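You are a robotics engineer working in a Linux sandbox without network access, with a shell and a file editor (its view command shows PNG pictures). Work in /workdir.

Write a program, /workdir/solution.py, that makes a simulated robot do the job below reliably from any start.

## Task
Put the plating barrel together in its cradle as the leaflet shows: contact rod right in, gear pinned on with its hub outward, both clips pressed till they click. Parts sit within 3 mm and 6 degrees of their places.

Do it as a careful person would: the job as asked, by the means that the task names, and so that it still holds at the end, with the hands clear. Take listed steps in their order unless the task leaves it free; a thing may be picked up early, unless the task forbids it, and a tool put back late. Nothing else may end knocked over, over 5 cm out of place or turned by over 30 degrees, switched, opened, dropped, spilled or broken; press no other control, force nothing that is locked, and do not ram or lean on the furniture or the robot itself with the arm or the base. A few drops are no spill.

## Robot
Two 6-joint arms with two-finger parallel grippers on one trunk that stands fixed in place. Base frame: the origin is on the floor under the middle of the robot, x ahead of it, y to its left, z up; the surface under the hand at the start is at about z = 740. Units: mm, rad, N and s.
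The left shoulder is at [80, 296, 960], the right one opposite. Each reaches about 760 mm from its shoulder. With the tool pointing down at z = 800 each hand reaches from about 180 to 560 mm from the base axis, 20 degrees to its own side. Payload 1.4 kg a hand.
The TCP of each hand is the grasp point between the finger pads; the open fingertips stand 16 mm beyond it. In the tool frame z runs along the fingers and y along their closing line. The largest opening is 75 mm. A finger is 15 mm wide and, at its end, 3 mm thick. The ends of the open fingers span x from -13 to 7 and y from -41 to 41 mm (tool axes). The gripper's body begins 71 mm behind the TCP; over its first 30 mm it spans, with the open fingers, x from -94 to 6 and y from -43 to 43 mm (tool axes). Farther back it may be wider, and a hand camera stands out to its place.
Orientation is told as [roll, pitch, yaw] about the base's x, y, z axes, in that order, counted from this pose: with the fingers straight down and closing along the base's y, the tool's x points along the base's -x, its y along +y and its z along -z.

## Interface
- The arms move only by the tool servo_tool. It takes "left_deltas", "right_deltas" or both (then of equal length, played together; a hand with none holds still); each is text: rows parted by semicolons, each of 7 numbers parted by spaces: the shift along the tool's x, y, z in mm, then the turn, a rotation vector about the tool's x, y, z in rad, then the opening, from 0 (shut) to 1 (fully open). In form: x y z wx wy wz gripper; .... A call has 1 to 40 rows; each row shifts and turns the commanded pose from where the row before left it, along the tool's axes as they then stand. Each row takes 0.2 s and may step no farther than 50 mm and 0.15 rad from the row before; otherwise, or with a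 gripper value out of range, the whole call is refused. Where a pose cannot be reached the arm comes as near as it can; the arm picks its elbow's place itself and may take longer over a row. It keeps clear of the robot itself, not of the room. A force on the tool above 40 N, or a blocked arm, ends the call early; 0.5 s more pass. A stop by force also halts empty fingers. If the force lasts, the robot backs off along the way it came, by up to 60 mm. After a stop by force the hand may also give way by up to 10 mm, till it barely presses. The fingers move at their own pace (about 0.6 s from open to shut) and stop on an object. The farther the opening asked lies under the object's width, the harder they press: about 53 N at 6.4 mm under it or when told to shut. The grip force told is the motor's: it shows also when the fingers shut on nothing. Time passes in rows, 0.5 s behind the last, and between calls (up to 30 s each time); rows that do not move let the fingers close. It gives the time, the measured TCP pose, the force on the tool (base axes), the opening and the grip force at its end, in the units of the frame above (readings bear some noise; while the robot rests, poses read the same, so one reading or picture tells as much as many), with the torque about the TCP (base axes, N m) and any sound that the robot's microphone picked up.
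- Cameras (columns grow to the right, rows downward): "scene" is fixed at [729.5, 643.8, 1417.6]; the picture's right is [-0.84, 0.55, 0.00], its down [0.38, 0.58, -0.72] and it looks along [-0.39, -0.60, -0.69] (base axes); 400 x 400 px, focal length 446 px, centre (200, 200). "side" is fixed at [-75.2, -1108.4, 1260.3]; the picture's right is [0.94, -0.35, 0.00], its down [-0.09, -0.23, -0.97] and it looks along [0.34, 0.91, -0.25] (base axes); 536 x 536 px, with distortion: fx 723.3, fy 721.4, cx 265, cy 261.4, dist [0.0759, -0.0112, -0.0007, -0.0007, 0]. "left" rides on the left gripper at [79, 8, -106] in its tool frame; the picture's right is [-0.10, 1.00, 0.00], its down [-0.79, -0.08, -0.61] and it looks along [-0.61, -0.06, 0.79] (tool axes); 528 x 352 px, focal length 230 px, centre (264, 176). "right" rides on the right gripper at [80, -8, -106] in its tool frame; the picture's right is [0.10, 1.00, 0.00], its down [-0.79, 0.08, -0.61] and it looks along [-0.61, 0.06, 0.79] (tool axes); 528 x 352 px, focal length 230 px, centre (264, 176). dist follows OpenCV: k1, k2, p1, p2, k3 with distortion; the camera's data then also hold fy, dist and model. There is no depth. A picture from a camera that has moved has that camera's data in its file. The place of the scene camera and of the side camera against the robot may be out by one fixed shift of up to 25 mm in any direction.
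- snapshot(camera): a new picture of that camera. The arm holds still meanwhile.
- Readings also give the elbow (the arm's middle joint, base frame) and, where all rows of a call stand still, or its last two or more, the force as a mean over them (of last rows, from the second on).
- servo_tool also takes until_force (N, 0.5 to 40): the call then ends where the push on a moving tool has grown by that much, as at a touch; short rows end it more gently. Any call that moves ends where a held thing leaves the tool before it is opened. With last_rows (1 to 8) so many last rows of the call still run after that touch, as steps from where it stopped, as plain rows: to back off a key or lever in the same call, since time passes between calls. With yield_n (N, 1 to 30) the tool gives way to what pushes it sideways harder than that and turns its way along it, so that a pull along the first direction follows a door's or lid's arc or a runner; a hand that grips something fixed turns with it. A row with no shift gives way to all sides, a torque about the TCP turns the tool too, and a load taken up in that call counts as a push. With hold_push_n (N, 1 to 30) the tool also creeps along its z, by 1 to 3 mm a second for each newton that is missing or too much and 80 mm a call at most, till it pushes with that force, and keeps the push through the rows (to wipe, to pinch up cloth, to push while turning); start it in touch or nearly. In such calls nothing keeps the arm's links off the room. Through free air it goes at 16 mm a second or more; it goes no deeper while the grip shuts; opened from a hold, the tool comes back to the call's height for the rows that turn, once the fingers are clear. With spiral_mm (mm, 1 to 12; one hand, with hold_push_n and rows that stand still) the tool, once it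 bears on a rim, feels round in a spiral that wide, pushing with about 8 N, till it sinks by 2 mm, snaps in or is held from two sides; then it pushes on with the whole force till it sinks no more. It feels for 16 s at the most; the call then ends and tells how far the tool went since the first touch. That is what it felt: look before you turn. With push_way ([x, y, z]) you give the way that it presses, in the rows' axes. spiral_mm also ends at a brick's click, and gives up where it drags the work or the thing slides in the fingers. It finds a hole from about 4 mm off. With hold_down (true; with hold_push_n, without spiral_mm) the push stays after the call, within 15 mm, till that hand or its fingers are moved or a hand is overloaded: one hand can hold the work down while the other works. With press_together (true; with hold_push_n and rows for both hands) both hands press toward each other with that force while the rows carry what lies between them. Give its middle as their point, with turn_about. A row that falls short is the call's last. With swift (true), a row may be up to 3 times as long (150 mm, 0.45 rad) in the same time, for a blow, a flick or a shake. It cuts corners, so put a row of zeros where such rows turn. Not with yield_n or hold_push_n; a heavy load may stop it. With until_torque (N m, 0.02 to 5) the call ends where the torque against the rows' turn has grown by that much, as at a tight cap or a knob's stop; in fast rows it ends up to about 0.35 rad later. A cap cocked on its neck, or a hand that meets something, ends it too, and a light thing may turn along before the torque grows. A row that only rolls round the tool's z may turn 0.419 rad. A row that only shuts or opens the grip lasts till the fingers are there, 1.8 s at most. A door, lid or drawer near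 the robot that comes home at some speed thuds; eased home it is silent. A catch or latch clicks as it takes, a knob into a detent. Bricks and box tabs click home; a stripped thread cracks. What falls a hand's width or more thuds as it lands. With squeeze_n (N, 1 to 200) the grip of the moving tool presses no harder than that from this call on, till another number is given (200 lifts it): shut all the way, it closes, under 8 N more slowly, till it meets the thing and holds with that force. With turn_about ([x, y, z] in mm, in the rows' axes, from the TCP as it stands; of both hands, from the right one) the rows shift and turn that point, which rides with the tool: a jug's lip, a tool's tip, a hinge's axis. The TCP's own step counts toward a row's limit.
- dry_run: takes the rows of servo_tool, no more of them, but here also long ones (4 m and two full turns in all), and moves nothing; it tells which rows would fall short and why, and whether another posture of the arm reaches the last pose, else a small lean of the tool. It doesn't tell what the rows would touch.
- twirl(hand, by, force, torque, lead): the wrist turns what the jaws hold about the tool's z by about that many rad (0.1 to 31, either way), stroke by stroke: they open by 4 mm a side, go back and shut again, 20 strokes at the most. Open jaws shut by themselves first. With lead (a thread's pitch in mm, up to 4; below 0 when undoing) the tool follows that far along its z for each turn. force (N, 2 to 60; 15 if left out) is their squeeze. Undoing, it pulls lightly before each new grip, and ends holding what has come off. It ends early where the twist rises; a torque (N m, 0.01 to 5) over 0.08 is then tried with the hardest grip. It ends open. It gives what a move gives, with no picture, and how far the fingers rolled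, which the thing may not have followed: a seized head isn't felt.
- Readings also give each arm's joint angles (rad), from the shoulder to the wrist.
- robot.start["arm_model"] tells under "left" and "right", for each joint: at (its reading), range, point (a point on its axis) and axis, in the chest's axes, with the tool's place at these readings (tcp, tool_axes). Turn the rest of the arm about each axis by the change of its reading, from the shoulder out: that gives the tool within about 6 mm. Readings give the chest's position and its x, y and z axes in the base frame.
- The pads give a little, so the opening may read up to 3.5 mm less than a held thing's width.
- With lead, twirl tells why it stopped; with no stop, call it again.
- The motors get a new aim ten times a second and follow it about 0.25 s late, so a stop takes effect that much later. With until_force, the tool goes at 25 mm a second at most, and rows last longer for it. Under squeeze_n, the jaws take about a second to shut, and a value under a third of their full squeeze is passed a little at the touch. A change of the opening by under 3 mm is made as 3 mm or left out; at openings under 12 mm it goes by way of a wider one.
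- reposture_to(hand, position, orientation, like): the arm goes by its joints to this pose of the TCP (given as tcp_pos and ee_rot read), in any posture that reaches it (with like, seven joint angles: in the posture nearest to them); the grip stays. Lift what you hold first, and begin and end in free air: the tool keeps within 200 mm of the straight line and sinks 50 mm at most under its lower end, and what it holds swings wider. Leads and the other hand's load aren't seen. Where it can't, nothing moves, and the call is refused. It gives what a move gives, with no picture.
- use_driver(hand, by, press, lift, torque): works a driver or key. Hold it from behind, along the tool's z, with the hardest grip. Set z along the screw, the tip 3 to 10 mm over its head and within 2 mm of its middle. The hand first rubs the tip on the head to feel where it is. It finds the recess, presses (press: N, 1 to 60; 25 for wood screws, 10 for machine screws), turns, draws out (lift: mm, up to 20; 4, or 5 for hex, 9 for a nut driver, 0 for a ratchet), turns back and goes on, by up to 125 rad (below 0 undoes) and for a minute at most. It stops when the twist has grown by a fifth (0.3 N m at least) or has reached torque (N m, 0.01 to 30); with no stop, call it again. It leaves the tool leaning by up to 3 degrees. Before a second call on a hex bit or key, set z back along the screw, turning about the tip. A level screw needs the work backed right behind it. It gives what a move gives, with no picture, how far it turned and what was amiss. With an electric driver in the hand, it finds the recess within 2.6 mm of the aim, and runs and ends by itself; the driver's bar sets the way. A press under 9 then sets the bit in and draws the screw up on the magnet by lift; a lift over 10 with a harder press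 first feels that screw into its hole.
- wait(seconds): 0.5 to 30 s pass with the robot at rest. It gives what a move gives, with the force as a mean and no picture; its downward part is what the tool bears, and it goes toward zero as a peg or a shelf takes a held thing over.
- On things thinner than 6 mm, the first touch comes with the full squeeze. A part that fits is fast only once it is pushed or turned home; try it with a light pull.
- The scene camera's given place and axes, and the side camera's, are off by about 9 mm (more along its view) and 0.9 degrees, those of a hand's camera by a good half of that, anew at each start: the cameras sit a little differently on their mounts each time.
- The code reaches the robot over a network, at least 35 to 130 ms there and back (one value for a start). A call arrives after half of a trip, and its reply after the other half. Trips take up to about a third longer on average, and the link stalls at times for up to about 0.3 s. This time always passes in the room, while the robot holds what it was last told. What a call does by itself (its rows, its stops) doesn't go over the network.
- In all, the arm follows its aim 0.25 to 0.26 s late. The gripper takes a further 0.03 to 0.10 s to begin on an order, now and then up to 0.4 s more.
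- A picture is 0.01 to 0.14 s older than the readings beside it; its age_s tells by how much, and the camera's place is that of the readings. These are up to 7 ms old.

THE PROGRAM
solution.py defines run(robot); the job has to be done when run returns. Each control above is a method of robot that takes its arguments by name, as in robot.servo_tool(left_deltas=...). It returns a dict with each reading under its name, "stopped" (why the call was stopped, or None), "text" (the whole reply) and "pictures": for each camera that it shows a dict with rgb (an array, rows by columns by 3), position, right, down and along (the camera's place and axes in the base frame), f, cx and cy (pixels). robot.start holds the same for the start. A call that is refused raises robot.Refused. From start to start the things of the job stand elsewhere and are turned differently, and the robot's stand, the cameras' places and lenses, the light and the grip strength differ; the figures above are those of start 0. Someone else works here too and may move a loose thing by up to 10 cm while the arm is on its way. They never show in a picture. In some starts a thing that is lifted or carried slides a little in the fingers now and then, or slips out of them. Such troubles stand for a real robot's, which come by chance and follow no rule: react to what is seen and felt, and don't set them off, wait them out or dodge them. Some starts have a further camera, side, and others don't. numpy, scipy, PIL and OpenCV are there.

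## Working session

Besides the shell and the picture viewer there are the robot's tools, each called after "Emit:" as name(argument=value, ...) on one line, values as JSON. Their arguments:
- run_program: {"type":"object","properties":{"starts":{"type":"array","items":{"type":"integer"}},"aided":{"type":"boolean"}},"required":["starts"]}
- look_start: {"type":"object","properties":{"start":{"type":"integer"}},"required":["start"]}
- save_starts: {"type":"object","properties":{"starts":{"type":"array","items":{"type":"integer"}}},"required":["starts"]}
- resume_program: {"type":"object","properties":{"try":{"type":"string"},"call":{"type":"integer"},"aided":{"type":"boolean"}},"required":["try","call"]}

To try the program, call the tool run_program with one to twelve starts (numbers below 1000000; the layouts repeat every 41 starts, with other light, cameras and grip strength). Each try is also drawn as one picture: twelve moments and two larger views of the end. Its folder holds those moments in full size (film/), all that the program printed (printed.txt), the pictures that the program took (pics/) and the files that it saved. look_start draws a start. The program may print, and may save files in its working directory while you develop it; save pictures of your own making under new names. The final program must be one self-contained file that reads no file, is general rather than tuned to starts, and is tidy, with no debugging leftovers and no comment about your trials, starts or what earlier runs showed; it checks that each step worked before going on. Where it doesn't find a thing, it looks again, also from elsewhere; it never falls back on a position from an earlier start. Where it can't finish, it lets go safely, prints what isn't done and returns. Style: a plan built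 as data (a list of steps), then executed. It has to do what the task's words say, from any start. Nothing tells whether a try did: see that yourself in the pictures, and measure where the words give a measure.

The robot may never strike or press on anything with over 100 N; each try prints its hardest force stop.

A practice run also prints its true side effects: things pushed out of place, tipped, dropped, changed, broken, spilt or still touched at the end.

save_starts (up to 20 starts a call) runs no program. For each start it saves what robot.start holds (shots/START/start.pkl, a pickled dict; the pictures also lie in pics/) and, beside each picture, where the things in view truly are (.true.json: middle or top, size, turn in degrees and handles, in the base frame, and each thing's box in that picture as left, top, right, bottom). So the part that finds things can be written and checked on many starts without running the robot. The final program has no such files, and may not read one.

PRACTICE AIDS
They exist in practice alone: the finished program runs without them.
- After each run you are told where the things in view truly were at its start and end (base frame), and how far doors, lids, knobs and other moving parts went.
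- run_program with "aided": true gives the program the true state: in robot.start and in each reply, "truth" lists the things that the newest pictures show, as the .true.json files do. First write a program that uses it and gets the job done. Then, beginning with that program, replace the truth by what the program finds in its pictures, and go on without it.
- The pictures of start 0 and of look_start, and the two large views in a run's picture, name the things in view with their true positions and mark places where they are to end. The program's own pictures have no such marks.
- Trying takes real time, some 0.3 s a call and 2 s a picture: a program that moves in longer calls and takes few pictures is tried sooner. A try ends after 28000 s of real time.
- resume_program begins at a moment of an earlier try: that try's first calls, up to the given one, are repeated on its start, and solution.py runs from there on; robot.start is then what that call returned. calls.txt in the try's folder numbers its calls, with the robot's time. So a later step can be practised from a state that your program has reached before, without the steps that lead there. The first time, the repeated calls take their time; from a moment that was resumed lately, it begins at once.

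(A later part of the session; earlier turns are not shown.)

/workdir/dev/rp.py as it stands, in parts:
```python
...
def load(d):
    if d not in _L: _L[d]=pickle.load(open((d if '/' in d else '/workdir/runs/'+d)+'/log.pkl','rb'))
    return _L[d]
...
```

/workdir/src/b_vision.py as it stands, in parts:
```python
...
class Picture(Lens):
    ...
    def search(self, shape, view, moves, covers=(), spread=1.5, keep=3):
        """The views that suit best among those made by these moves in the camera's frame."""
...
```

```bash
cd /workdir; for s in 8 35 2; do echo == $s; tail -n +9 runs/013_start$s/trace.txt | cut -c1-420; done
```

```text
== 8
 43  138s STEP 0 baffle into its slot
 45  145s locate baffle 0.84 [-120 130 -22] [1.3 0.8 0.7]
 45  145s choose left direct merit 2.2 width 4 lean 24 spot cpu 32
 47  152s  pregrasp q 0.52 [0.4 -1.4 -0.2][-0.1 0.2 1.1] [0.8 2.2 0.5]
 54  160s  lower 0.6 miss [-0.7 0.5 -0.6] F [0 0 2]
 55  161s  grip 0 -> 3.1
 57  163s  held 0.65 tip [0.0 0.0 0.0] turn [0.0 0.0 0.0] w 3.1
 59  167s  held 0.56 tip [0.0 0.0 0.0] turn [0.0 0.0 0.0] w 3.1
 59  167s  drum 0.63/214  mouth [-0.8 -1.4 0.6] [-0.4 -0.0 -0.4]
 61  174s  drum 0.59/207  mouth [-0.1 0.6 -0.3] [-0.1 -0.0 0.2]
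 63  180s  drum 0.50/253  mouth [0.3 0.2 -0.7] [0.0 0.1 0.1]
 64  186s  watch 0.53/100[-0.3 -0.9 0.4] 0.67/100[-0.8 -0.5 0.3] tip [-1.5 -0.3 0.0] turn [0.1 0.4 0.5]
 68  189s  drum 0.63/220  mouth [0.4 0.3 0.6] [-0.3 -0.1 -0.1]
 78  202s  slide 92:93.2[-0.6 -0.5]F2 90:90.9[-0.4 0.6]F1 88:89.6[0.2 0.9]F0 86:87.9[0.6 0.5]F1 84:87.1[0.8 0.1]F1 82:85.0[-0.5 -4.0]F-1 80:84.1[-0.9 -4.0]F0 76:80.5[-1.1 -2.5]F1
 83  212s  slide 78:82.4[-0.2 -3.3]F-2 74:78.5[-1.9 -1.1]F2 70:75.9[-1.2 -1.5]F2
 87  216s  slide 72:75.4[-0.5 0.4]F4 68:74.5[-0.9 0.1]F10
 92  222s  slide 70:73.5[-0.4 -0.0]F1 66:70.0[-0.3 -0.1]F0 62:67.4[-0.3 0.3]F2
 98  228s  slide 63:67.9[-0.4 -0.3]F1 59:63.6[-0.6 -0.4]F2 55:59.1[-0.4 0.1]F2 51:56.6[0.0 0.2]F1
101  231s  slide 53:57.7[-1.4 0.7]F1
105  235s  slide 54:58.0[0.2 -0.1]F2 50:54.9[0.2 -0.2]F1
107  239s  held 0.32 tip [0.0 0.0 0.0] turn [0.0 0.0 0.0] w 7.0
107  239s  drum 0.35/265  mouth [-3.7 -3.6 9.5] [0.5 -2.0 -0.6]
109  246s  drum 0.21/119  mouth [0.0 0.0 0.0] [0.0 0.0 0.0]
112  259s  drum 0.49/249  mouth [-5.1 1.8 4.7] [-0.3 -2.4 -1.1]
113  268s  watch 0.32/94[-0.1 -0.9 0.3] 0.46/78[-0.9 0.0 0.3] tip [-3.2 -0.0 -19.2] turn [1.0 -0.6 9.9]
119  275s  drum 0.54/174  mouth [-4.8 1.9 6.3] [-0.2 -1.7 -1.4]
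136  295s  slide 92:92.8[-0.6 0.6]F0 90:89.0[0.0 -0.1]F1 88:88.4[0.2 -1.5]F-0 86:86.2[0.1 -0.9]F2 84:84.5[-0.4 -0.8]F2 82:82.8[3.7 -3.3]F1 80:80.9[1.7 -2.1]F1 76:76.6[-0.2 -0.8]F1 72:74.9[0.6 -1.6]F1 68:70.6[0.1 -1.4]F2 64:66.3[1.1 -0.7]F2 60:62.7[3.1 -1.0]F4 56:61.7[5.2 -0.9]F10
146  306s  slide 58:59.6[-1.7 1.4]F2 54:56.5[-1.8 1.5]F1 50:52.3[-1.4 -0.1]F2 46:49.7[-1.2 0.4]F2 42:45.7[-1.6 0.1]F2 38:41.0[-1.8 -0.5]F3 34:37.7[-1.6 -0.6]F2 30:34.3[-1.2 0.2]F3
158  318s  slide 30:33.1[-2.5 0.4]F2 26:29.2[-2.4 -0.2]F2 22:25.2[-2.7 -0.3]F3 18:21.5[-2.2 0.3]F3 14:17.9[-2.2 0.0]F3 10:13.6[-2.4 0.2]F2 6:9.6[-2.4 0.1]F3 4:7.1[-2.7 -0.1]F4 2:6.4[-2.5 -0.5]F4 0:5.1[-2.5 -0.1]F6
163  323s  slide 3:6.2[-0.6 0.5]F4 1:5.4[-0.7 0.7]F4 -1:4.8[-0.8 0.8]F7
169  329s  slide 3:5.9[-0.6 -0.1]F2 1:4.6[-0.6 0.1]F3 -1:3.1[-0.6 0.3]F6 -3:2.0[-0.6 0.2]F6
171  332s  grip 10 -> 10.1
175  346s  drum 0.66/207  mouth [-0.6 2.2 -0.4] [0.2 -0.0 1.0]
175  346s inspect None q 0.20 [-1.8 0.5 3.5] [-0.0 0.6 0.4] [([0.0, 5.0, 4.0], 81.0, 90)]
177  349s  drum 0.66/152  mouth [1.1 1.0 -0.5] [0.1 -0.0 0.5]
177  349s inspect 4.9 q 0.32 [-0.8 0.4 4.9] [-0.4 0.3 0.6] [([0.0, 5.0, 4.0], 81.0, 90)]
177  349s press
180  362s  drum 0.63/217  mouth [-0.9 -1.0 0.1] [-0.3 0.2 0.5]
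190  374s  slide 9:8.4[0.1 0.8]F-0 7:7.5[1.3 0.5]F2 5:5.1[1.3 0.5]F2 3:3.8[1.2 0.4]F1 1:0.7[0.1 1.4]F2 -1:-1.3[0.4 0.9]F0 -3:-2.9[0.1 0.4]F1 -5:-4.4[0.6 0.3]F2
193  377s  drum 0.77/169  mouth [-1.1 -1.2 -0.1] [-0.1 0.1 0.4]
193  377s inspect None q 0.20 [0.4 -0.1 20.8] [-0.2 1.8 -0.4] [([0.0, 5.0, 4.0], 81.0, 90)]
195  380s  drum 0.66/185  mouth [-0.3 -0.0 -0.2] [-0.2 -0.1 0.6]
195  380s inspect 9.3 q 0.22 [-0.5 0.4 9.3] [-0.1 -0.5 0.9] [([0.0, 5.0, 4.0], 81.0, 90)]
195  380s press
197  383s  drum 0.62/217  mouth [0.4 0.4 1.2] [0.0 -0.0 0.7]
211  399s  slide 13:13.2[0.3 2.0]F0 11:11.1[0.1 1.3]F1 9:9.6[0.1 0.9]F0 7:8.3[0.9 0.3]F1 5:6.9[1.1 0.3]F1 3:5.0[0.5 1.2]F0 1:3.7[0.8 0.5]F2 -1:2.6[0.4 0.5]F1 -3:-0.4[0.9 0.4]F1 -5:-2.7[0.8 0.1]F2 -5:-3.0[1.6 0.8]F-0
215  415s  drum 0.60/211  mouth [-0.2 1.6 0.6] [0.1 -0.0 0.7]
215  415s inspect None q 0.17 [-0.8 0.3 40.1] [1.3 3.4 0.1] [([0.0, 5.0, 4.0], 81.0, 90)]
217  418s  drum 0.63/235  mouth [-0.1 1.8 -0.3] [0.1 -0.1 0.8]
217  418s inspect 8.2 q 0.28 [-0.8 0.3 8.2] [-0.1 -0.0 0.4] [([0.0, 5.0, 4.0], 81.0, 90)]
217  418s press
220  432s  drum 0.61/227  mouth [-1.2 -1.0 -0.1] [-0.2 0.2 0.4]
235  448s  slide 12:13.2[1.1 -0.4]F2 10:10.3[-0.9 0.1]F2 8:7.1[-1.1 0.2]F1 6:5.4[-1.3 0.8]F1 4:4.0[-1.3 0.7]F2 2:2.4[-0.7 1.3]F1 0:1.3[-0.3 0.4]F2 -2:0.1[0.4 -0.1]F2 -4:-2.6[-0.0 -0.6]F1 -5:-4.9[0.5 -0.1]F1
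238  452s  drum 0.64/193  mouth [0.5 0.4 0.5] [-0.4 0.1 0.6]
238  452s inspect 25.1 q 0.43 [-0.8 -0.2 25.1] [-0.3 -0.1 -0.2] [([0.0, 5.0, 4.0], 81.0, 90)]
238  452s press
240  458s  drum 0.60/294  mouth [0.8 1.9 -0.0] [-0.1 -0.2 0.8]
255  475s  slide 29:28.1[-2.6 1.6]F0 27:28.3[-0.2 0.6]F-1 25:27.2[-0.3 0.8]F1 23:25.3[-0.4 0.9]F2 21:22.9[-0.6 1.0]F0 19:21.8[0.1 1.0]F1 15:16.8[-0.9 1.8]F2 11:13.1[-0.6 1.9]F1 7:10.0[-0.5 1.7]F2 3:7.8[0.0 1.5]F2
256  477s TROUBLE Trouble('the baffle would not go home')
259  488s  drum 0.65/201  mouth [-0.3 1.9 0.6] [0.2 -0.0 0.8]
259  488s inspect 6.3 q 0.34 [-0.8 0.3 6.3] [-0.6 0.4 0.2] [([0.0, 5.0, 4.0], 81.0, 90)]
259  488s press
262  502s  drum 0.62/230  mouth [-1.1 -0.9 -0.1] [-0.1 0.2 0.4]
276  517s  slide 10:10.0[-2.3 0.9]F1 8:9.0[-1.3 0.6]F1 6:6.9[-1.3 1.1]F2 4:5.5[-1.5 0.7]F1 2:3.0[-1.2 1.0]F1 0:1.4[-0.5 0.6]F1 -2:-0.1[-0.8 0.6]F2 -4:-3.4[-0.2 0.2]F2 -5:-3.9[-0.2 -0.2]F2
279  521s  drum 0.69/181  mouth [0.1 -0.0 0.6] [-0.1 0.1 0.8]
279  521s inspect -0.9 q 0.20 [-1.1 0.5 -0.9] [-0.6 0.1 -0.8] [([0.0, 5.0, 4.0], 81.0, 90)]
279  521s STEP 1 contact rod right in
281  527s locate contact rod 0.53 [101 172 -54] [ 2.6 -1.6 -0.6]
281  527s choose left direct merit 2.1 width 18 lean 30 spot cpu 49
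283  533s  pregrasp q 0.57 [0.1 -0.7 0.5][0.2 0.2 -0.4] [ 2.3 -2.3 -0.3]
290  541s  lower 0.3 miss [0.1 -0.6 -0.3] F [-1 -1 2]
291  542s  grip 0 -> 17.2
293  545s  held 0.64 tip [-12.9 -0.4 -2.0] turn [0.2 -4.6 0.3] w 17.2
295  548s  held 0.65 tip [-1.1 0.2 -1.5] turn [-0.2 -0.7 0.0] w 17.2
295  548s  drum 0.72/28  mouth [0.0 0.0 0.0] [0.0 0.0 0.0]
297  556s  drum 0.57/214  mouth [-1.9 1.1 -0.3] [0.1 0.0 0.6]
299  562s  drum 0.77/164  mouth [0.8 0.4 -0.0] [-0.2 0.2 0.4]
300  570s  watch 0.42/115[-0.9 -0.1 0.3] 0.70/54[-0.1 -0.3 1.0] tip [-0.2 11.0 -4.6] turn [3.6 0.0 -0.6]
306  576s  drum 0.65/29  mouth [0.0 0.0 0.0] [0.0 0.0 0.0]
319  590s  slide 140:140.3[-0.8 0.6]F1 138:137.6[-0.3 -0.4]F0 136:136.3[-1.0 -0.4]F0 134:133.9[-0.4 -0.7]F1 132:133.0[0.1 -0.9]F3 130:132.9[-0.2 -2.7]F3 128:132.6[-0.1 -3.8]F4 124:131.7[0.6 -6.7]F6
324  595s  slide 130:132.5[-1.1 -2.9]F4 128:132.4[-1.4 -3.2]F4 124:131.4[-1.4 -6.0]F7
329  600s  slide 129:132.5[-2.0 -1.7]F4 127:132.2[-1.9 -3.1]F6 123:131.6[-2.1 -5.5]F7
334  606s  slide 130:132.4[-1.2 -1.0]F4 128:132.1[-1.5 -2.5]F4 124:131.5[-1.5 -5.5]F6
375  648s  slide 129:130.4[-0.8 1.0]F1 127:129.2[-0.4 1.0]F3 123:122.8[-1.0 1.3]F1 119:118.5[-0.6 1.4]F-0 115:112.9[-0.6 1.6]F1 111:109.9[-0.9 1.7]F1 107:105.5[-0.6 1.6]F0 103:101.2[-0.9 1.6]F0 99:98.1[-1.0 1.6]F1 .. -1:1.5[-3.4 0.6]F2 -3:-0.9[-3.8 1.5]F1 -5:-1.9[-2.9 1.2]F2 -7:-2.5[-2.9 0.5]F6 -7:-2.5[-2.6 0.8]F4
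377  651s  grip 24 -> 24.2
380  660s  drum 0.65/174  mouth [-0.7 -1.0 -0.0] [0.4 0.0 0.7]
380  660s inspect 2.4 q 0.49 [-0.5 2.4 -0.5] [-1.8 -0.1 -0.9] [([-1.0, 43.0, 0.0], -168.0, 89)]
380  660s press
382  668s  drum 0.71/99  mouth [0.8 0.5 0.1] [0.2 0.2 0.3]
396  683s  slide 6:6.3[0.3 -0.1]F2 4:4.3[-0.1 0.1]F1 2:2.1[0.3 -0.4]F2 0:1.2[0.5 0.1]F1 -2:-0.5[-0.3 0.2]F3 -4:-1.4[1.0 0.3]F5 -6:-1.9[0.9 0.4]F6 -8:-2.9[0.9 0.2]F11 -8:-2.9[1.0 0.1]F11
399  691s  drum 0.60/173  mouth [0.8 -1.7 -0.1] [0.4 -0.0 0.0]
399  691s inspect 1.9 q 0.46 [0.3 1.9 -0.3] [-0.7 0.1 -0.5] [([1.0, 43.0, 0.0], -11.0, 89)]
399  691s press
401  698s  drum 0.67/98  mouth [2.8 0.9 -0.1] [0.4 0.1 -0.0]
414  712s  slide 6:5.8[-0.4 0.6]F2 4:3.8[0.2 0.7]F1 2:1.9[-0.3 0.5]F1 -0:-0.1[0.4 0.3]F2 -2:-1.5[0.7 0.4]F4 -4:-2.2[0.5 0.9]F7 -6:-2.8[0.4 0.6]F9 -8:-3.3[0.2 0.5]F13
417  719s  drum 0.54/68  mouth [0.7 -1.4 -0.2] [0.4 -0.2 -0.1]
417  719s inspect 0.9 q 0.49 [0.2 0.9 0.2] [0.4 -0.0 0.2] [([1.0, 43.0, 0.0], -6.0, 90)]
417  719s STEP 2 gear onto the shaft, hub outward
421  736s locate gear 0.76 [-113 -83 -59] [-2.  -0.3 -0. ]
421  736s choose right direct merit 1.5 width 26 lean 42 spot cpu 59
423  743s  pregrasp q 0.80 [0.7 -1.2 -0.2][0.1 -0.3 -0.3] [-0.6  0.  -0.3]
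430  752s  lower 0.7 miss [-0.4 0.7 -0.7] F [-1 -0 2]
431  753s  grip 0 -> 24.4
433  755s  held 0.68 tip [0.2 0.0 -0.1] turn [0.2 0.3 -0.3] w 24.4
436  767s  held 0.44 tip [0.3 0.0 -0.4] turn [0.1 0.3 -0.1] w 24.4
436  767s  drum 0.49/114  mouth [1.1 -2.2 1.0] [-0.3 0.2 -0.2]
440  771s  drum 0.60/114  mouth [0.1 -0.5 1.8] [-0.3 0.5 0.1]
463  795s  slide 37:37.6[-0.1 0.9]F1 35:35.1[0.1 1.0]F0 33:33.4[-0.9 -0.2]F1 31:31.1[-1.2 -0.2]F2 29:28.5[-1.3 0.2]F2 27:26.5[-1.0 0.1]F1 25:24.6[-1.1 -0.2]F1 21:19.8[-1.0 -0.3]F1 17:17.2[-1.2 0.0]F1 .. 1:-0.3[-1.2 -0.1]F1 -1:-1.9[-0.9 -0.1]F1 -3:-2.6[-0.8 0.0]F4 -5:-3.2[-1.1 -0.2]F7 -6:-3.5[-1.3 -0.1]F8
465  798s  grip 31 -> 31.5
468  804s  drum 0.58/111  mouth [-0.4 1.9 -0.1] [-0.2 -0.0 -0.1]
468  804s inspect 0.2 q 0.53 [-0.4 -0.2 -0.2] [0.4 0.1 -0.1] [([0.0, -93.0, 0.0], 180.0, 90)]
468  804s STEP 3 pin through the shaft
470  807s locate pin 0.46 [74 -111 -62] [-2.  -0.3  0.2]
470  807s choose right detour merit 1.4 width 13 lean 42 spot cpu 71
473  830s  pregrasp q 0.56 [-0.3 -1.2 0.1][-0.6 0.0 0.0] [-0.8  0.1  0.4]
479  837s  lower 0.2 miss [1.4 0.6 -0.2] F [-4 -1 2]
480  838s  grip 0 -> 11.2
482  840s  held 0.48 tip [0.5 0.3 -0.6] turn [-0.1 0.3 0.1] w 11.2
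490  853s  lower 0.3 miss [0.2 -0.4 -0.3] F [0 -0 4]
492  855s  grip 22 -> 22.4
495  861s locate pin 0.50 [-113 -109 -62] [-1.  -1.3  0. ]
495  861s choose left direct merit 1.2 width 13 lean 47 spot cpu 78
500  888s  pregrasp q 0.36 [-0.0 1.4 -0.0][2.1 0.1 -0.0] [-2.5 -1.4  0. ]
507  897s  lower 0.7 miss [-0.5 -0.2 -0.7] F [-1 1 4]
508  898s  grip 0 -> 11.4
510  900s  held 0.32 tip [-13.3 0.0 -3.7] turn [0.0 -17.6 0.0] w 11.4
512  909s  held 0.37 tip [15.2 -0.2 3.2] turn [0.1 20.9 -0.0] w 11.4
512  909s  drum 0.71/244  mouth [-0.5 0.2 0.1] [-0.1 -0.1 -0.2]
517  916s  drum 0.63/288  mouth [0.0 0.3 1.8] [-0.2 -0.1 -0.2]
522  922s  slide 25:26.9[-0.6 -0.1]F-0 23:26.3[-0.6 0.6]F-0 21:25.1[-0.2 0.8]F1
529  929s  slide 23:24.4[-0.7 2.3]F-0 21:21.4[-1.5 1.3]F1 19:20.8[-0.0 2.1]F3 17:20.3[0.1 1.6]F2 15:20.2[-0.0 0.9]F3
533  933s  slide 18:20.0[-1.3 0.4]F2 16:20.1[-0.3 1.6]F5
537  937s  slide 18:20.6[-0.2 1.0]F2 16:20.1[0.0 1.7]F4
541  941s  slide 18:20.4[-0.7 1.3]F3 16:20.0[0.3 1.4]F5
545  946s  slide 18:19.9[-0.9 1.9]F4 16:19.6[-0.8 2.2]F4
549  950s  slide 18:20.3[0.7 1.8]F4 16:19.8[1.0 1.9]F3
551  951s  held 0.45 tip [0.3 0.0 0.2] turn [0.0 0.5 0.1] w 11.4
551  951s  drum 0.62/285  mouth [1.9 1.4 1.9] [-0.3 -0.2 0.5]
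553  959s  drum 0.64/107  mouth [0.8 2.5 0.4] [-0.1 -0.0 0.5]
555  962s  drum 0.56/98  mouth [1.0 0.0 0.8] [-0.2 0.2 0.2]
556  970s  watch 0.46/18[0.2 -0.8 0.5] 0.47/18[0.3 -0.9 0.3] tip [-1.3 -3.6 1.6] turn [-1.6 3.2 0.0]
562  975s  drum 0.63/290  mouth [0.2 0.2 0.6] [-0.1 -0.2 0.3]
581  996s  slide 25:26.1[-0.4 -0.0]F2 23:24.5[-0.1 -0.2]F2 21:23.4[0.2 0.5]F2 19:21.6[1.4 -0.9]F1 17:19.5[1.4 -0.8]F2 15:16.7[1.0 -1.3]F2 13:15.1[1.7 -0.6]F0 9:10.9[1.5 -1.0]F1 5:7.1[1.5 -1.1]F1 3:4.9[1.5 -0.9]F1 1:3.2[1.3 -1.3]F1 -1:1.6[0.8 -1.9]F1 -3:1.2[2.4 -0.6]F2 -3:1.2[2.5 -0.6]F2
583  999s  grip 18 -> 18.5
588 1017s  drum 0.66/190  mouth [-0.5 2.0 0.2] [0.1 0.0 0.2]
588 1017s inspect 0.2 q 0.55 [0.2 -0.3 0.2] [0.6 0.4 -0.0] [([1.0, -111.0, 5.0], 111.0, 0)]
588 1017s STEP 4 door onto the collar
591 1028s locate door 0.59 [-4 196 -54] [ 1.4 -0.6  1.4]
591 1028s choose left direct merit 2.0 width 12 lean 13 spot cpu 86
593 1034s  pregrasp q 0.52 [0.6 0.0 -0.1][-0.1 0.1 -0.0] [ 1.8 -0.2  1.2]
600 1043s  lower -0.6 miss [0.6 -0.2 0.6] F [-4 -0 1]
601 1044s  grip 0 -> 11.2
603 1046s  held 0.54 tip [1.3 0.4 0.9] turn [-0.2 0.0 -0.1] w 11.2
605 1054s  held 0.51 tip [0.3 -0.2 -0.3] turn [-0.4 0.3 -0.1] w 11.2
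605 1054s  drum 0.58/71  mouth [0.6 1.8 0.3] [0.2 0.1 0.2]
611 1060s  drum 0.74/112  mouth [-0.5 -0.1 0.3] [0.5 0.1 -0.1]
618 1068s  slide 9:9.0[-2.0 1.8]F0 7:7.1[-2.8 1.1]F0 5:6.6[-2.4 1.4]F6 3:5.7[-2.7 0.8]F8 1:5.0[-2.6 1.2]F10
624 1074s  slide 3:4.7[-0.9 0.5]F0 1:3.3[-0.9 0.4]F1 -1:0.9[-0.3 1.0]F4 -3:-0.1[-0.1 1.1]F5
626 1077s  grip 18 -> 18.2
629 1085s  drum 0.42/84  mouth [-1.3 -1.4 2.9] [-0.3 0.2 -0.1]
629 1085s inspect -0.9 q 0.36 [0.4 -0.3 -0.9] [0.6 0.8 0.9] [([1.0, 0.0, 59.0], -90.0, 0)]
629 1085s STEP 5 clip at the gear's end
632 1097s locate clip 0.44 [-19 -286 -53] [-2.6  0.1  0.3]
632 1097s choose right direct merit 1.8 width 16 lean 18 spot cpu 91
634 1105s  pregrasp q 0.37 [0.8 -2.2 0.9][0.5 -0.1 0.5] [-1.7 -2.   1.2]
641 1113s  lower 0.9 miss [1.1 -1.1 -0.9] F [0 -1 1]
642 1115s  grip 0 -> 16.9
644 1117s  held 0.55 tip [3.1 -0.2 -0.5] turn [-0.3 1.8 -0.3] w 16.9
647 1128s  held 0.44 tip [0.4 0.2 -0.4] turn [-0.5 1.2 -0.4] w 16.9
647 1128s  drum 0.65/72 door 0.43 mouth [0.8 1.6 0.7] [0.4 0.2 0.4]
653 1134s  drum 0.68/75 door 0.41 mouth [1.5 0.3 -0.4] [0.4 0.2 0.1]
662 1144s  slide 16:15.5[-0.9 -0.8]F1 14:15.1[-0.2 -0.2]F0 12:15.1[0.4 0.6]F1 10:14.9[2.4 2.3]F1
667 1149s  slide 13:14.8[-2.4 -2.7]F4 11:13.5[-0.6 -1.6]F-1 9:12.5[-0.2 -0.5]F1
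672 1154s  slide 10:13.6[-1.2 -0.3]F2 8:10.8[-1.2 -1.1]F1 6:10.7[-0.9 -0.7]F1
685 1168s  slide 9:8.8[-1.0 -1.0]F1 7:7.4[-0.2 -1.1]F1 5:7.0[-0.0 -1.4]F1 3:4.5[0.4 -1.6]F3 1:4.4[0.3 -1.4]F5 -1:3.8[-0.4 -0.8]F7 -3:3.3[-0.4 -0.9]F8 -5:2.8[-1.2 0.1]F12 -7:2.3[-0.8 -0.2]F12 -9:1.8[-0.9 0.1]F14 -11:1.6[-1.2 0.3]F17
687 1170s  grip 24 -> 23.9
690 1176s  drum 0.58/73 door 0.35 mouth [0.1 1.9 0.7] [0.2 0.8 -0.2]
690 1176s inspect 2.4 q 0.35 [-0.1 -0.6 2.4] [-3.9 -0.6 -0.7] [([-154.0, -173.0, -53.0], 12.0, 0), ([0.0, -46.0, 60.0], 88.0, 5)]
690 1176s press
693 1188s  drum 0.47/91 door 0.40 mouth [-1.1 0.8 0.1] [-0.2 -0.3 -0.7]
709 1206s  slide 6:6.9[0.4 1.1]F1 4:6.6[0.2 0.5]F1 2:4.1[0.0 0.7]F0 0:2.8[-0.0 1.1]F1 -2:1.9[-0.3 0.8]F2 -4:1.4[-0.6 0.8]F6 -6:0.8[-0.4 0.7]F9 -8:-0.3[-0.8 1.3]F11 -10:-0.7[-0.4 1.9]F9 -12:-0.8[0.1 2.0]F13 -13:-1.3[0.4 1.4]F15
713 1218s  drum 0.39/139 door 0.26 mouth [-2.3 0.3 4.3] [-1.3 1.0 -0.2]
713 1218s inspect -1.1 q 0.23 [0.4 -0.3 -1.1] [-1.4 -0.1 1.0] [([-154.0, -173.0, -53.0], 12.0, 0), ([1.0, -51.0, 60.0], 90.0, 17)]
713 1218s STEP 6 clip at the rod's end
715 1222s locate clip 0.46 [-155 -174 -53] [-1.9  0.1 -0.3]
715 1222s choose left direct merit 1.9 width 16 lean 12 spot cpu 96
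719 1240s  pregrasp q 0.45 [1.1 2.9 0.4][0.2 -0.1 -0.3] [-4.9  0.6  0.1]
726 1248s  lower -0.2 miss [-0.1 -0.3 0.2] F [0 -1 3]
727 1250s  grip 0 -> 16.9
729 1252s  held 0.50 tip [3.0 -0.0 -1.7] turn [0.1 1.7 0.1] w 16.9
731 1259s  held 0.56 tip [-0.1 -0.0 -0.0] turn [-0.1 -0.8 -0.0] w 16.9
731 1259s  drum 0.65/108 door 0.42 mouth [-0.6 -0.6 0.7] [0.4 0.1 -0.0]
737 1265s  drum 0.64/118 door 0.38 mouth [-0.3 -0.7 0.6] [0.3 0.1 -0.0]
758 1288s  slide 16:16.1[-1.0 0.9]F1 14:16.0[0.2 -0.2]F-1 12:14.9[0.7 0.7]F1 10:11.2[-0.8 0.3]F1 8:7.9[-0.8 -0.3]F1 6:7.6[-0.1 -0.4]F1 4:5.2[-0.3 -0.3]F1 2:3.5[-0.2 -0.2]F-1 0:2.9[0.2 0.0]F2 .. -6:0.1[0.5 -0.3]F12 -8:-1.2[0.2 0.0]F15 -10:-1.6[-0.1 -0.4]F18 -12:-2.0[-0.3 -0.6]F20 -12:-2.0[-0.3 -0.6]F19
< truncated lines 197-434 >
....0, 5.0], 176.0, 0)]
368  669s STEP 4 door onto the collar
370  673s locate door 0.56 [-153 -33 -55] [-2.4  2.9  0.2]
370  673s choose right direct merit 1.9 width 12 lean 12 spot cpu 68
372  684s  pregrasp q 0.54 [-0.5 -2.5 -1.0][-0.2 0.1 0.3] [-2.3  5.4 -0.8]
379  692s  lower 1.7 miss [-0.1 -0.1 -1.7] F [-0 -1 2]
380  693s  grip 0 -> 11.2
382  695s  held 0.44 tip [1.6 -0.1 -0.2] turn [0.2 -0.3 0.2] w 11.2
384  699s  held 0.35 tip [1.3 0.4 0.3] turn [-0.7 2.5 -0.6] w 11.2
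384  699s  drum 0.51/27  mouth [0.0 0.0 0.0] [0.0 0.0 0.0]
388  703s  drum 0.54/31  mouth [0.0 0.0 0.0] [0.0 0.0 0.0]
396  712s  slide 9:9.2[-2.3 -0.9]F0 7:9.8[-0.7 -0.2]F-2 5:9.8[0.6 0.6]F1
401  717s  slide 8:8.6[-4.0 -2.4]F2 6:9.2[-0.4 0.5]F-1 4:8.3[0.4 -0.2]F1
405  722s  slide 6:8.6[-1.7 -1.6]F5 4:8.3[0.1 1.1]F-2
409  726s  slide 6:8.2[-3.0 -2.4]F5 4:8.1[-1.6 -1.2]F-1
413  730s  slide 6:7.7[-1.8 -2.1]F1 4:7.7[-0.3 0.2]F0
421  738s  slide 6:6.2[-1.0 -0.9]F1 4:5.8[-1.0 -0.8]F3 2:5.0[-0.7 -0.5]F4 -0:2.7[-1.1 -0.1]F4 -2:2.2[-0.9 -0.2]F3 -3:2.2[-1.0 -0.1]F2
423  741s  grip 18 -> 18.2
426  748s  drum 0.73/64  mouth [0.2 1.3 0.8] [0.1 0.1 -0.6]
426  748s inspect 1.1 q 0.44 [-0.0 0.2 1.1] [0.8 0.3 0.9] [([0.0, 1.0, 59.0], 89.0, 0)]
426  748s STEP 5 clip at the gear's end
428  754s locate clip 0.37 [2 -181 -52] [-3.5 -2.7  0.6]
428  754s choose right direct merit 2.0 width 16 lean 11 spot cpu 72
430  760s  pregrasp q 0.43 [1.2 -0.5 -0.1][-0.4 0.3 0.4] [-3.6 -1.4  0.5]
437  769s  lower 0.6 miss [-0.1 0.3 -0.6] F [-1 -0 2]
438  770s  grip 0 -> 16.9
440  772s  held 0.42 tip [-0.4 -0.2 0.1] turn [0.0 0.3 0.2] w 16.9
442  778s  held 0.44 tip [1.4 0.2 -0.9] turn [-0.2 3.5 -0.1] w 16.9
442  778s  drum 0.60/75 door 0.31 mouth [-1.1 2.1 1.9] [0.1 0.2 -0.3]
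445  781s  drum 0.62/85 door 0.35 mouth [0.4 -0.7 1.8] [0.1 0.1 -0.7]
462  800s  slide 16:16.7[0.2 -0.1]F-1 14:15.0[0.2 0.6]F0 12:13.2[-0.6 1.0]F0 10:11.6[-0.0 0.9]F0 8:9.6[-0.8 1.3]F1 6:7.9[-0.6 1.0]F1 4:7.3[0.2 1.8]F1 2:4.6[-0.8 1.9]F0 0:3.6[-0.6 1.5]F1 .. -6:-0.3[-0.6 1.9]F8 -8:-0.6[-0.5 1.8]F8 -10:-1.1[-0.2 1.7]F11 -12:-1.9[-0.3 1.6]F12 -12:-2.0[-0.8 2.3]F13
464  802s  grip 24 -> 23.9
467  807s  drum 0.52/80 door 0.40 mouth [0.0 -0.6 1.3] [0.2 -0.1 -0.8]
467  807s inspect 3.3 q 0.51 [0.4 0.5 3.3] [-1.6 0.5 0.2] [([-1.0, -45.0, 60.0], -90.0, 0), ([5.0, -304.0, -53.0], -67.0, 0)]
467  807s press
469  813s  drum 0.59/91 door 0.28 mouth [-1.1 0.3 0.2] [0.1 -0.3 -1.4]
486  832s  slide 7:10.3[0.8 -0.3]F1 5:7.3[0.3 0.1]F2 3:4.6[-0.4 0.1]F-1 1:3.4[-0.4 -0.1]F1 -1:1.7[-0.4 0.2]F2 -3:1.1[0.2 -0.1]F6 -5:0.7[0.3 -0.2]F8 -7:-0.1[0.1 -0.1]F11 -9:-0.5[0.0 -0.2]F12 -11:-1.6[0.0 -0.3]F10 -13:-2.0[0.0 -0.2]F11 -13:-2.1[0.3 -0.6]F14
489  836s  drum 0.57/80 door 0.33 mouth [0.1 0.7 0.3] [0.4 0.3 -0.5]
489  836s inspect 1.8 q 0.40 [-0.7 0.6 1.8] [-1.4 -0.1 0.2] [([0.0, -45.0, 59.0], -90.0, 0), ([5.0, -304.0, -53.0], -67.0, 0)]
489  836s press
491  839s  drum 0.67/79 door 0.29 mouth [0.5 -0.9 -0.2] [0.4 0.0 -1.4]
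506  856s  slide 6:5.0[-0.4 -0.5]F1 4:3.1[-0.2 -0.2]F0 2:1.7[-0.5 -0.5]F1 -0:1.3[-0.2 -0.3]F3 -2:0.9[-0.1 -0.4]F3 -4:0.1[-0.1 -0.5]F7 -6:-0.3[-0.3 -0.4]F10 -8:-0.8[-0.4 0.0]F13 -10:-1.3[-0.4 -0.0]F12 -12:-1.7[-0.1 -0.8]F15 -13:-2.1[-0.2 -0.8]F13
509  860s  drum 0.57/73 door 0.36 mouth [0.3 0.9 0.7] [0.4 0.6 -0.4]
509  860s inspect 1.4 q 0.35 [-0.8 1.1 1.4] [-1.9 -0.5 0.1] [([0.0, -45.0, 59.0], -90.0, 0), ([5.0, -304.0, -53.0], -67.0, 0)]
509  860s STEP 6 clip at the rod's end
511  866s locate clip 0.58 [5 -307 -52] [-5.6 -2.8  1. ]
511  866s choose right direct merit 1.6 width 16 lean 24 spot cpu 79
513  875s  pregrasp q 0.39 [-1.5 -0.6 0.4][0.8 -0.3 0.1] [-6.8 -3.9  1.5]
520  883s  lower -0.5 miss [1.1 0.8 0.5] F [0 1 1]
521  884s  grip 0 -> 16.9
523  886s  held 0.55 tip [0.6 -0.2 0.1] turn [0.1 0.1 -0.3] w 16.9
526  898s  held 0.47 tip [0.4 0.1 -0.0] turn [-0.3 2.1 -0.1] w 16.9
526  898s  drum 0.61/38 door 0.32 mouth [0.5 -1.1 0.1] [0.1 0.1 -0.5]
528  900s  drum 0.51/47 door 0.29 mouth [2.4 -0.3 0.8] [-0.0 -0.1 -1.2]
534  907s  slide 16:20.6[2.0 2.1]F1
537  910s  slide 19:27.3[2.5 1.5]F1
540  914s  slide 23:32.4[-1.9 -1.8]F1
543  917s  slide 28:38.7[-2.9 -2.7]F1
546  921s  slide 35:43.6[-4.4 -3.9]F1
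549  924s  slide 40:49.8[-3.8 -3.3]F1
552  928s  slide 46:53.7[-4.8 -3.4]F1
554  929s  held 0.46 tip [0.0 0.1 0.2] turn [-0.4 0.4 0.2] w 16.9
554  929s  drum 0.62/39 door 0.30 mouth [0.4 0.1 0.6] [0.2 0.0 -0.3]
557  943s  drum 0.55/159 door 0.37 mouth [-0.1 1.8 -0.2] [-0.2 0.0 -0.6]
559  953s  drum 0.63/100 door 0.35 mouth [0.9 1.0 0.2] [-0.1 -0.0 -0.5]
560  960s  watch 0.43/52[-0.9 0.1 0.3] 0.54/85[-0.2 0.9 0.3] tip [-0.0 -0.5 -2.1] turn [5.7 -1.0 -0.0]
565  965s  drum 0.65/41 door 0.30 mouth [1.0 1.2 0.5] [-0.2 -0.0 -1.1]
571  972s  slide 16:25.2[4.4 3.4]F0
574  975s  slide 21:29.6[0.6 0.1]F1
577  978s  slide 26:34.0[-2.6 -2.3]F1
580  982s  slide 30:38.4[-3.8 -2.9]F2
583  985s  slide 34:43.2[-3.9 -4.1]F-2
586  988s  slide 39:48.4[-3.0 -1.9]F1
587  990s TROUBLE Trouble('the right arm cannot reach there')
597 1011s  lower 0.7 miss [-0.4 -0.2 -0.7] F [-1 0 2]
599 1014s  grip 28 -> 28.1
602 1019s locate clip 0.47 [6 -308 -52] [-7.9 -3.5  0.7]
602 1019s choose right direct merit 1.6 width 16 lean 25 spot cpu 88
604 1024s  pregrasp q 0.36 [2.5 -0.7 -0.2][0.1 -0.2 0.4] [-5.3 -3.3  0.6]
611 1032s  lower 0.9 miss [-0.3 0.6 -0.9] F [0 1 2]
612 1033s  grip 0 -> 16.9
614 1035s  held 0.56 tip [-0.1 0.1 -0.5] turn [-0.2 1.2 -0.0] w 16.9
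617 1047s  held 0.45 tip [0.5 0.0 0.0] turn [-0.4 2.6 -0.3] w 16.9
617 1047s  drum 0.63/38 door 0.34 mouth [0.4 0.2 0.4] [0.2 0.1 -0.3]
620 1050s  drum 0.48/56 door 0.28 mouth [2.9 -0.7 1.3] [0.1 0.6 -1.4]
629 1060s  slide 16:18.7[1.7 1.0]F1 14:17.0[1.2 0.8]F1 12:15.8[0.7 0.8]F0 10:14.0[0.0 -0.3]F1
632 1063s  slide 12:16.4[-2.3 -0.8]F-1
635 1066s  slide 14:22.0[-3.6 -2.1]F1
638 1070s  slide 20:26.3[-2.5 -2.1]F0
641 1073s  slide 22:29.0[-3.7 -3.1]F1
644 1076s  slide 25:29.4[-4.3 -3.7]F1
647 1079s  slide 25:29.8[-3.4 -2.9]F1
649 1080s  held 0.43 tip [0.1 0.1 0.1] turn [-0.3 0.4 -0.1] w 16.9
649 1080s  drum 0.61/38 door 0.31 mouth [0.3 -0.1 0.2] [0.2 0.0 -0.3]
651 1089s  drum 0.56/103 door 0.40 mouth [0.6 2.1 -1.0] [-0.2 0.1 -0.7]
653 1097s  drum 0.59/98 door 0.40 mouth [1.1 0.9 0.7] [-0.1 -0.1 -0.5]
654 1103s  watch 0.59/60[-0.9 0.0 0.4] 0.54/88[-0.4 0.9 0.2] tip [0.1 -1.1 -2.1] turn [2.5 -1.0 -0.3]
658 1107s  drum 0.49/57 door 0.30 mouth [2.5 0.7 2.6] [0.1 0.5 -0.8]
664 1114s  slide 16:20.8[1.8 0.7]F1
667 1117s  slide 19:26.8[-0.2 -0.3]F0
670 1120s  slide 23:31.2[-3.7 -3.0]F1
673 1124s  slide 27:35.8[-3.6 -3.5]F2
676 1127s  slide 32:40.2[-3.9 -3.9]F1
679 1130s  slide 36:45.0[-4.5 -3.1]F2
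682 1134s  slide 41:49.4[-4.8 -3.6]F1
685 1137s  slide 45:54.9[-1.8 -1.5]F2
688 1140s  slide 51:59.8[-4.8 -4.0]F2
691 1144s  slide 56:64.2[-5.0 -4.1]F2
694 1147s  slide 60:69.4[-1.9 -1.7]F2
697 1151s  slide 65:72.7[-5.0 -4.4]F2
697 1151s TROUBLE Trouble('the right arm cannot reach there')
707 1172s  lower 0.2 miss [0.4 -0.1 -0.2] F [-0 -0 2]
709 1174s  grip 28 -> 28.1
712 1179s locate clip 0.52 [8 -309 -52] [-8.5 -3.6  1.5]
712 1179s choose right direct merit 1.7 width 16 lean 25 spot cpu 93
714 1183s  pregrasp q 0.41 [2.9 0.1 0.2][0.3 -0.3 0.8] [-5.9 -2.3  1.8]
721 1192s  lower 0.3 miss [0.4 -0.2 -0.3] F [0 1 1]
722 1193s  grip 0 -> 16.9
724 1195s  held 0.55 tip [0.2 -0.1 0.8] turn [0.0 1.4 -0.1] w 16.9
727 1206s  held 0.48 tip [0.8 0.3 -0.4] turn [-0.6 2.8 0.2] w 16.9
727 1206s  drum 0.61/37 door 0.34 mouth [0.8 0.2 0.6] [0.2 0.1 -0.4]
730 1210s  drum 0.47/54 door 0.32 mouth [2.5 -0.2 1.3] [0.1 0.6 -1.3]
736 1216s  slide 16:24.9[3.8 3.2]F0
739 1220s  slide 21:28.6[1.1 0.2]F1
742 1223s  slide 25:35.7[-1.9 -2.1]F1
745 1226s  slide 32:41.2[-3.9 -2.8]F1
748 1230s  slide 37:47.8[-4.1 -3.3]F1
751 1233s  slide 44:53.0[-4.4 -2.5]F1
754 1237s  slide 49:57.9[-3.9 -3.0]F2
756 1238s  held 0.50 tip [-0.1 0.0 0.3] turn [-0.0 0.2 0.0] w 16.9
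756 1238s  drum 0.60/37 door 0.32 mouth [0.4 -0.4 0.2] [0.2 0.0 -0.5]
758 1246s  drum 0.51/148 door 0.37 mouth [0.2 3.9 -0.1] [-0.3 0.3 -0.7]
760 1256s  drum 0.53/117 door 0.40 mouth [1.1 0.5 0.5] [-0.1 0.1 -0.4]
761 1264s  watch 0.40/54[-0.9 0.2 0.3] 0.57/90[0.1 0.9 0.3] tip [-0.3 -1.6 -2.4] turn [2.8 -0.7 0.1]
767 1270s  drum 0.64/40 door 0.30 mouth [-0.1 1.3 1.0] [-0.0 -0.1 -0.7]
773 1277s  slide 16:25.5[4.6 3.2]F0
776 1280s  slide 22:31.4[-0.5 -0.6]F1
779 1284s  slide 27:34.1[-3.6 -3.1]F1
782 1287s  slide 30:37.1[-3.5 -3.7]F1
785 1290s  slide 33:39.3[-4.9 -3.3]F1
788 1294s  slide 35:42.3[-4.5 -3.6]F1
791 1297s  slide 38:45.4[-4.2 -3.4]F2
794 1301s  slide 41:47.6[-4.6 -3.5]F1
797 1304s  slide 44:49.9[-4.6 -3.5]F2
800 1308s  slide 46:52.2[-3.9 -3.2]F1
803 1311s  slide 48:55.0[-4.1 -3.3]F2
806 1314s  slide 51:57.7[-3.8 -3.4]F-1
809 1318s  slide 54:60.6[-4.8 -3.7]F2
811 1319s  held 0.49 tip [-2.7 -0.1 -1.2] turn [-0.4 2.8 0.4] w 16.9
811 1319s  drum 0.63/37 door 0.31 mouth [0.2 -0.1 0.5] [0.2 0.1 -0.2]
814 1346s  drum 0.49/64 door 0.43 mouth [1.1 2.5 -0.5] [-0.1 0.1 -0.5]
816 1363s  drum 0.61/102 door 0.34 mouth [0.2 0.2 -0.4] [-0.2 0.0 -0.4]
817 1370s  watch 0.44/58[-0.9 -0.1 0.4] 0.60/95[-0.2 0.9 0.3] tip [-0.0 -0.6 -1.4] turn [1.4 -0.3 0.1]
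823 1376s  drum 0.55/57 door 0.30 mouth [2.2 -0.8 1.5] [0.1 0.5 -0.6]
829 1382s  slide 16:26.3[4.9 4.0]F2
832 1386s  slide 22:33.7[0.4 1.0]F1
835 1389s  slide 30:37.0[-3.6 -1.3]F2
838 1393s  slide 33:42.3[-4.0 -2.7]F2
841 1396s  slide 38:45.6[-4.3 -4.1]F1
844 1399s  slide 42:50.4[-4.2 -3.6]F1
847 1403s  slide 46:54.8[-4.6 -3.5]F1
850 1406s  slide 51:58.2[-5.3 -3.3]F1
853 1410s  slide 54:61.5[-4.6 -4.1]F1
856 1413s  slide 58:64.3[-4.7 -3.3]F2
859 1416s  slide 60:67.5[-5.0 -4.1]F2
862 1419s  slide 63:70.0[-5.3 -3.8]F2
865 1423s  slide 66:73.6[-5.2 -3.9]F2
868 1426s  slide 70:77.2[-4.3 -2.8]F1
871 1430s  slide 73:80.8[-3.5 -3.2]F1
872 1431s TROUBLE Trouble('the right arm cannot reach there')
882 1452s  lower 0.5 miss [-0.8 0.2 -0.5] F [-1 0 2]
884 1454s  grip 28 -> 27.9
891 1466s locate clip 0.59 [15 -306 -53] [-5.7 -3.3  0.1]
891 1466s choose right direct merit 1.6 width 16 lean 25 spot cpu 123
893 1472s  pregrasp q 0.38 [-0.3 -0.4 0.2][0.1 -0.3 0.7] [-5.8 -3.8  0.3]
900 1480s  lower 1.1 miss [-0.0 0.5 -1.1] F [-0 0 3]
901 1481s  grip 0 -> 16.9
903 1484s  held 0.55 tip [-0.5 0.1 -0.4] turn [-0.4 1.6 0.1] w 16.9
906 1495s  held 0.48 tip [0.5 0.1 -0.2] turn [-0.4 2.4 -0.2] w 16.9
906 1495s  drum 0.61/52 door 0.36 mouth [0.9 0.7 1.7] [0.1 0.6 -0.5]
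910 1499s  drum 0.58/37 door 0.30 mouth [1.3 -0.7 -0.2] [-0.2 0.0 -0.7]
918 1508s  slide 16:18.1[0.1 0.5]F1 14:14.6[-0.7 0.1]F0 12:16.3[2.3 1.5]F0
922 1512s  slide 14:17.6[-1.6 -2.1]F0 12:18.6[-0.2 -0.1]F-1
925 1515s  slide 17:22.5[-2.5 -1.2]F2
928 1519s  slide 19:22.6[-3.0 -2.8]F2
931 1522s  slide 19:25.9[-4.2 -3.0]F0
934 1525s  slide 22:27.4[-4.3 -3.2]F2
937 1528s  slide 23:29.0[-3.7 -2.7]F1
939 1530s  held 0.49 tip [0.1 0.0 0.1] turn [-0.2 0.5 -0.2] w 16.9
939 1530s  drum 0.61/38 door 0.30 mouth [0.5 -0.5 -0.1] [0.0 0.0 -0.3]
941 1537s  drum 0.52/147 door 0.30 mouth [-0.5 -0.1 -0.0] [0.6 0.2 -0.1]
944 1551s  drum 0.59/108 door 0.37 mouth [-0.4 0.1 -0.0] [-0.2 -0.1 -0.4]
945 1558s  watch 0.42/65[-0.9 0.3 0.4] 0.52/91[-0.0 1.0 0.2] tip [0.2 0.2 -1.3] turn [1.7 -1.1 -1.2]
951 1564s  drum 0.47/57 door 0.33 mouth [2.6 1.5 2.4] [0.2 0.3 -1.4]
957 1571s  slide 16:26.1[3.6 3.5]F1
960 1575s  slide 22:30.6[-0.6 0.4]F1
963 1578s  slide 27:33.7[-3.6 -1.7]F-2
966 1582s  slide 30:38.6[-3.3 -2.3]F1
969 1585s  slide 35:42.5[-4.8 -3.4]F2
972 1588s  slide 39:46.2[-4.4 -3.5]F2
975 1592s  slide 42:49.2[-4.3 -3.0]F1
978 1595s  slide 45:52.1[-4.0 -3.4]F1
981 1599s  slide 48:55.3[-4.4 -1.8]F2
984 1602s  slide 51:58.5[-5.5 -3.3]F1
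987 1605s  slide 55:62.2[-4.9 -3.5]F1
990 1609s  slide 58:66.2[-3.6 -3.0]F2
993 1612s  slide 62:70.0[-3.4 -3.6]F1
995 1614s  held 0.48 tip [-0.4 0.1 -1.2] turn [-0.3 2.0 0.1] w 16.9
995 1614s  drum 0.60/35 door 0.33 mouth [0.7 -0.1 0.1] [0.1 0.0 -0.5]
997 1623s  drum 0.55/150 door 0.29 mouth [0.0 1.8 -0.2] [0.5 0.3 0.5]
999 1636s  drum 0.60/107 door 0.34 mouth [-0.4 -1.0 0.4] [-0.1 -0.1 -0.6]
1000 1643s  watch 0.49/63[-0.9 0.2 0.2] 0.48/90[0.1 1.0 0.3] tip [-0.2 -0.1 -2.1] turn [2.8 -0.4 -0.7]
1006 1648s  drum 0.57/35 door 0.30 mouth [0.6 0.5 -0.3] [-0.2 0.1 -0.6]
1012 1655s  slide 16:25.6[5.3 4.2]F1
1015 1659s  slide 22:28.8[0.5 -0.1]F1
1018 1662s  slide 25:34.9[-2.0 -1.8]F1
1021 1666s  slide 31:40.4[-2.6 -1.7]F-2
1024 1669s  slide 36:43.7[-3.6 -2.9]F1
1027 1672s  slide 40:46.8[-4.1 -3.7]F2
1030 1676s  slide 43:49.5[-5.2 -4.4]F2
1033 1679s  slide 46:52.5[-5.5 -4.6]F2
1036 1682s  slide 49:55.9[-4.6 -3.8]F2
1039 1686s  slide 52:59.4[-3.2 -2.2]F2
1042 1689s  slide 55:62.4[-5.1 -3.6]F1
1045 1693s  slide 58:65.3[-3.6 -3.0]F2
1048 1696s  slide 61:69.4[-3.6 -2.7]F1
1051 1700s  slide 65:72.8[-4.9 -3.8]F2
1054 1703s  slide 69:75.9[-3.4 -3.0]F1
1054 1703s TROUBLE Trouble('the right arm cannot reach there')
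1064 1724s  lower 0.3 miss [-0.9 -0.1 -0.3] F [0 0 3]
1066 1727s  grip 28 -> 28.1
1077 1747s locate clip 0.42 [16 -306 -52] [-6.8 -4.2  0.6]
1077 1747s choose right direct merit 1.6 width 16 lean 25 spot cpu 146
1079 1752s  pregrasp q 0.41 [1.5 1.1 0.2][0.0 0.0 1.3] [-6.1 -2.5  0.8]
1086 1760s  lower 1.2 miss [0.1 -0.2 -1.2] F [-1 -0 2]
1087 1762s  grip 0 -> 16.9
1089 1764s  held 0.55 tip [-0.6 -0.0 -0.4] turn [0.0 1.4 0.3] w 16.9
1092 1775s  held 0.48 tip [0.5 0.1 -0.3] turn [-0.4 2.0 -0.3] w 16.9
1092 1775s  drum 0.59/38 door 0.31 mouth [0.5 0.0 0.6] [0.3 0.1 -0.2]
1097 1780s  drum 0.50/58 door 0.33 mouth [2.8 -0.4 1.3] [0.2 0.6 -1.5]
1103 1786s  slide 16:22.1[3.3 2.5]F-1
1106 1790s  slide 20:27.9[1.4 0.7]F-0
1109 1793s  slide 24:31.3[-2.7 -2.1]F0
1112 1796s  slide 27:35.7[-4.0 -2.5]F-1
1115 1800s  slide 32:40.5[-3.6 -2.9]F2
1118 1803s  slide 37:44.2[-4.5 -3.5]F2
1121 1806s  slide 40:46.1[-5.0 -4.0]F1
1123 1808s  held 0.49 tip [0.1 0.0 -0.1] turn [-0.2 0.2 -0.1] w 16.9
1123 1808s  drum 0.59/39 door 0.33 mouth [0.4 -0.2 0.4] [0.2 0.1 -0.4]
1126 1822s  drum 0.57/78 door 0.40 mouth [1.7 2.7 -0.7] [-0.1 -0.0 -0.6]
1130 1847s  drum 0.64/110 door 0.41 mouth [0.6 -0.3 0.5] [-0.1 0.1 -0.4]
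1131 1854s  watch 0.51/53[-1.0 -0.0 0.1] 0.55/132[-0.2 1.0 0.0] tip [-0.2 -2.8 -0.9] turn [-0.8 0.2 1.5]
1136 1859s  drum 0.58/38 door 0.32 mouth [0.6 0.1 -0.2] [-0.1 -0.1 -0.5]
1156 1880s  slide 16:17.5[0.4 0.3]F1 14:16.3[0.4 0.3]F-1 12:14.0[0.2 0.3]F-0 10:12.8[0.6 0.1]F-1 8:11.8[0.5 0.5]F1 6:9.6[0.4 0.2]F1 4:7.9[0.1 0.2]F-0 2:7.2[0.7 0.5]F3 0:6.6[0.3 0.6]F1 -2:4.6[-0.3 0.5]F2 -4:2.6[-0.3 0.6]F5 -6:2.2[0.1 0.1]F4 -8:1.8[-0.1 0.4]F7 -10:1.3[-0.3 1.1]F11 -12:0.9[-0.4 1.6]F11
1158 1882s  grip 24 -> 23.9
1162 1895s  drum 0.55/118 door 0.33 mouth [0.0 2.2 -1.5] [0.0 0.2 -1.1]
1162 1895s inspect -0.1 q 0.32 [0.4 0.2 -0.1] [-0.4 -0.2 0.6] [([0.0, -44.0, 59.0], -91.0, 0), ([1.0, 52.0, 60.0], 88.0, 15)]
```

```bash
cd /workdir; cat > /tmp/a.py <<'E'
import pickle,re,collections
for d in ('013_start8','013_start35','013_start2'):
    L=pickle.load(open('/workdir/runs/'+d+'/log.pkl','rb'))
    keys=collections.Counter()
    for i,(n,kw,r) in enumerate(L['log']):
        for k in r: keys[k]+=1
        t=r['text']
        if re.search('sound|click|thud|left the|heard',t): print(d,i,[l for l in t.split('\n') if re.search('sound|click|thud|left the|heard',l)])
print(keys);print(L['log'][500][2]['text'])
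E
python /tmp/a.py; python - <<'E'
import cv2,numpy as np
ims=[cv2.imread('/workdir/runs/013_start%d/film.png'%s)[600:,100:540] for s in (8,35,2)]
cv2.imwrite('/workdir/v/m.png',np.hstack(ims))
E
```

```text
013_start8 754 ['heard: snap']
013_start35 419 ['heard: snap']
013_start2 483 ['heard: snap']
Counter({'stopped': 1163, 'text': 1163, 'truth': 1163, 't': 1031, 'left_tcp_pos': 1031, 'left_ee_rot': 1031, 'left_force': 1031, 'left_torque': 1031, 'left_gripper_width': 1031, 'left_gripper_force': 1031, 'left_joint angles': 1031, 'left_elbow': 1031, 'right_tcp_pos': 1031, 'right_ee_rot': 1031, 'right_force': 1031, 'right_torque': 1031, 'right_gripper_width': 1031, 'right_gripper_force': 1031, 'right_joint angles': 1031, 'right_elbow': 1031, 'chest position': 1031, 'chest axes': 1031, "right joints allow a turn about the tool's z of": 819, "left joints allow a turn about the tool's z of": 212, 'left_mean force': 143, 'right_mean force': 143, 'taken': 132, 'pictures': 132, 'heard': 1})
t: 850.4
left_tcp_pos: [377.8, 448.8, 1283.8]
left_ee_rot: [0.007, -1.403, 0.442]
left_force: [-1.0, -0.2, 0.0]
left_torque: [0.0, 0.01, -0.01]
left_gripper_width: 74.5
left_gripper_force: 0.0
left_joint angles: [-0.429, -0.361, 0.0, 1.484, 0.616, 1.588, 0.002]
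left_elbow: [-7.0, 268.9, 1207.1]
right_tcp_pos: [443.5, -35.7, 902.9]
right_ee_rot: [0.016, -0.288, 0.97]
right_force: [3.3, 2.5, 7.3]
right_torque: [-0.1, 0.1, 0.02]
right_gripper_width: 0.0
right_gripper_force: 34.6
right_joint angles: [0.595, 0.705, 0.0, 1.166, 1.009, 1.452, -0.361]
right_elbow: [218.0, -193.0, 1161.0]
right joints allow a turn about the tool's z of: [2.443, -1.745]
chest position: [-0.2, -0.1, 960.0]
chest axes: [[1.0, 0.0, 0.0001], [0.0, 1.0, 0.0], [-0.0001, 0.0, 1.0]]
```

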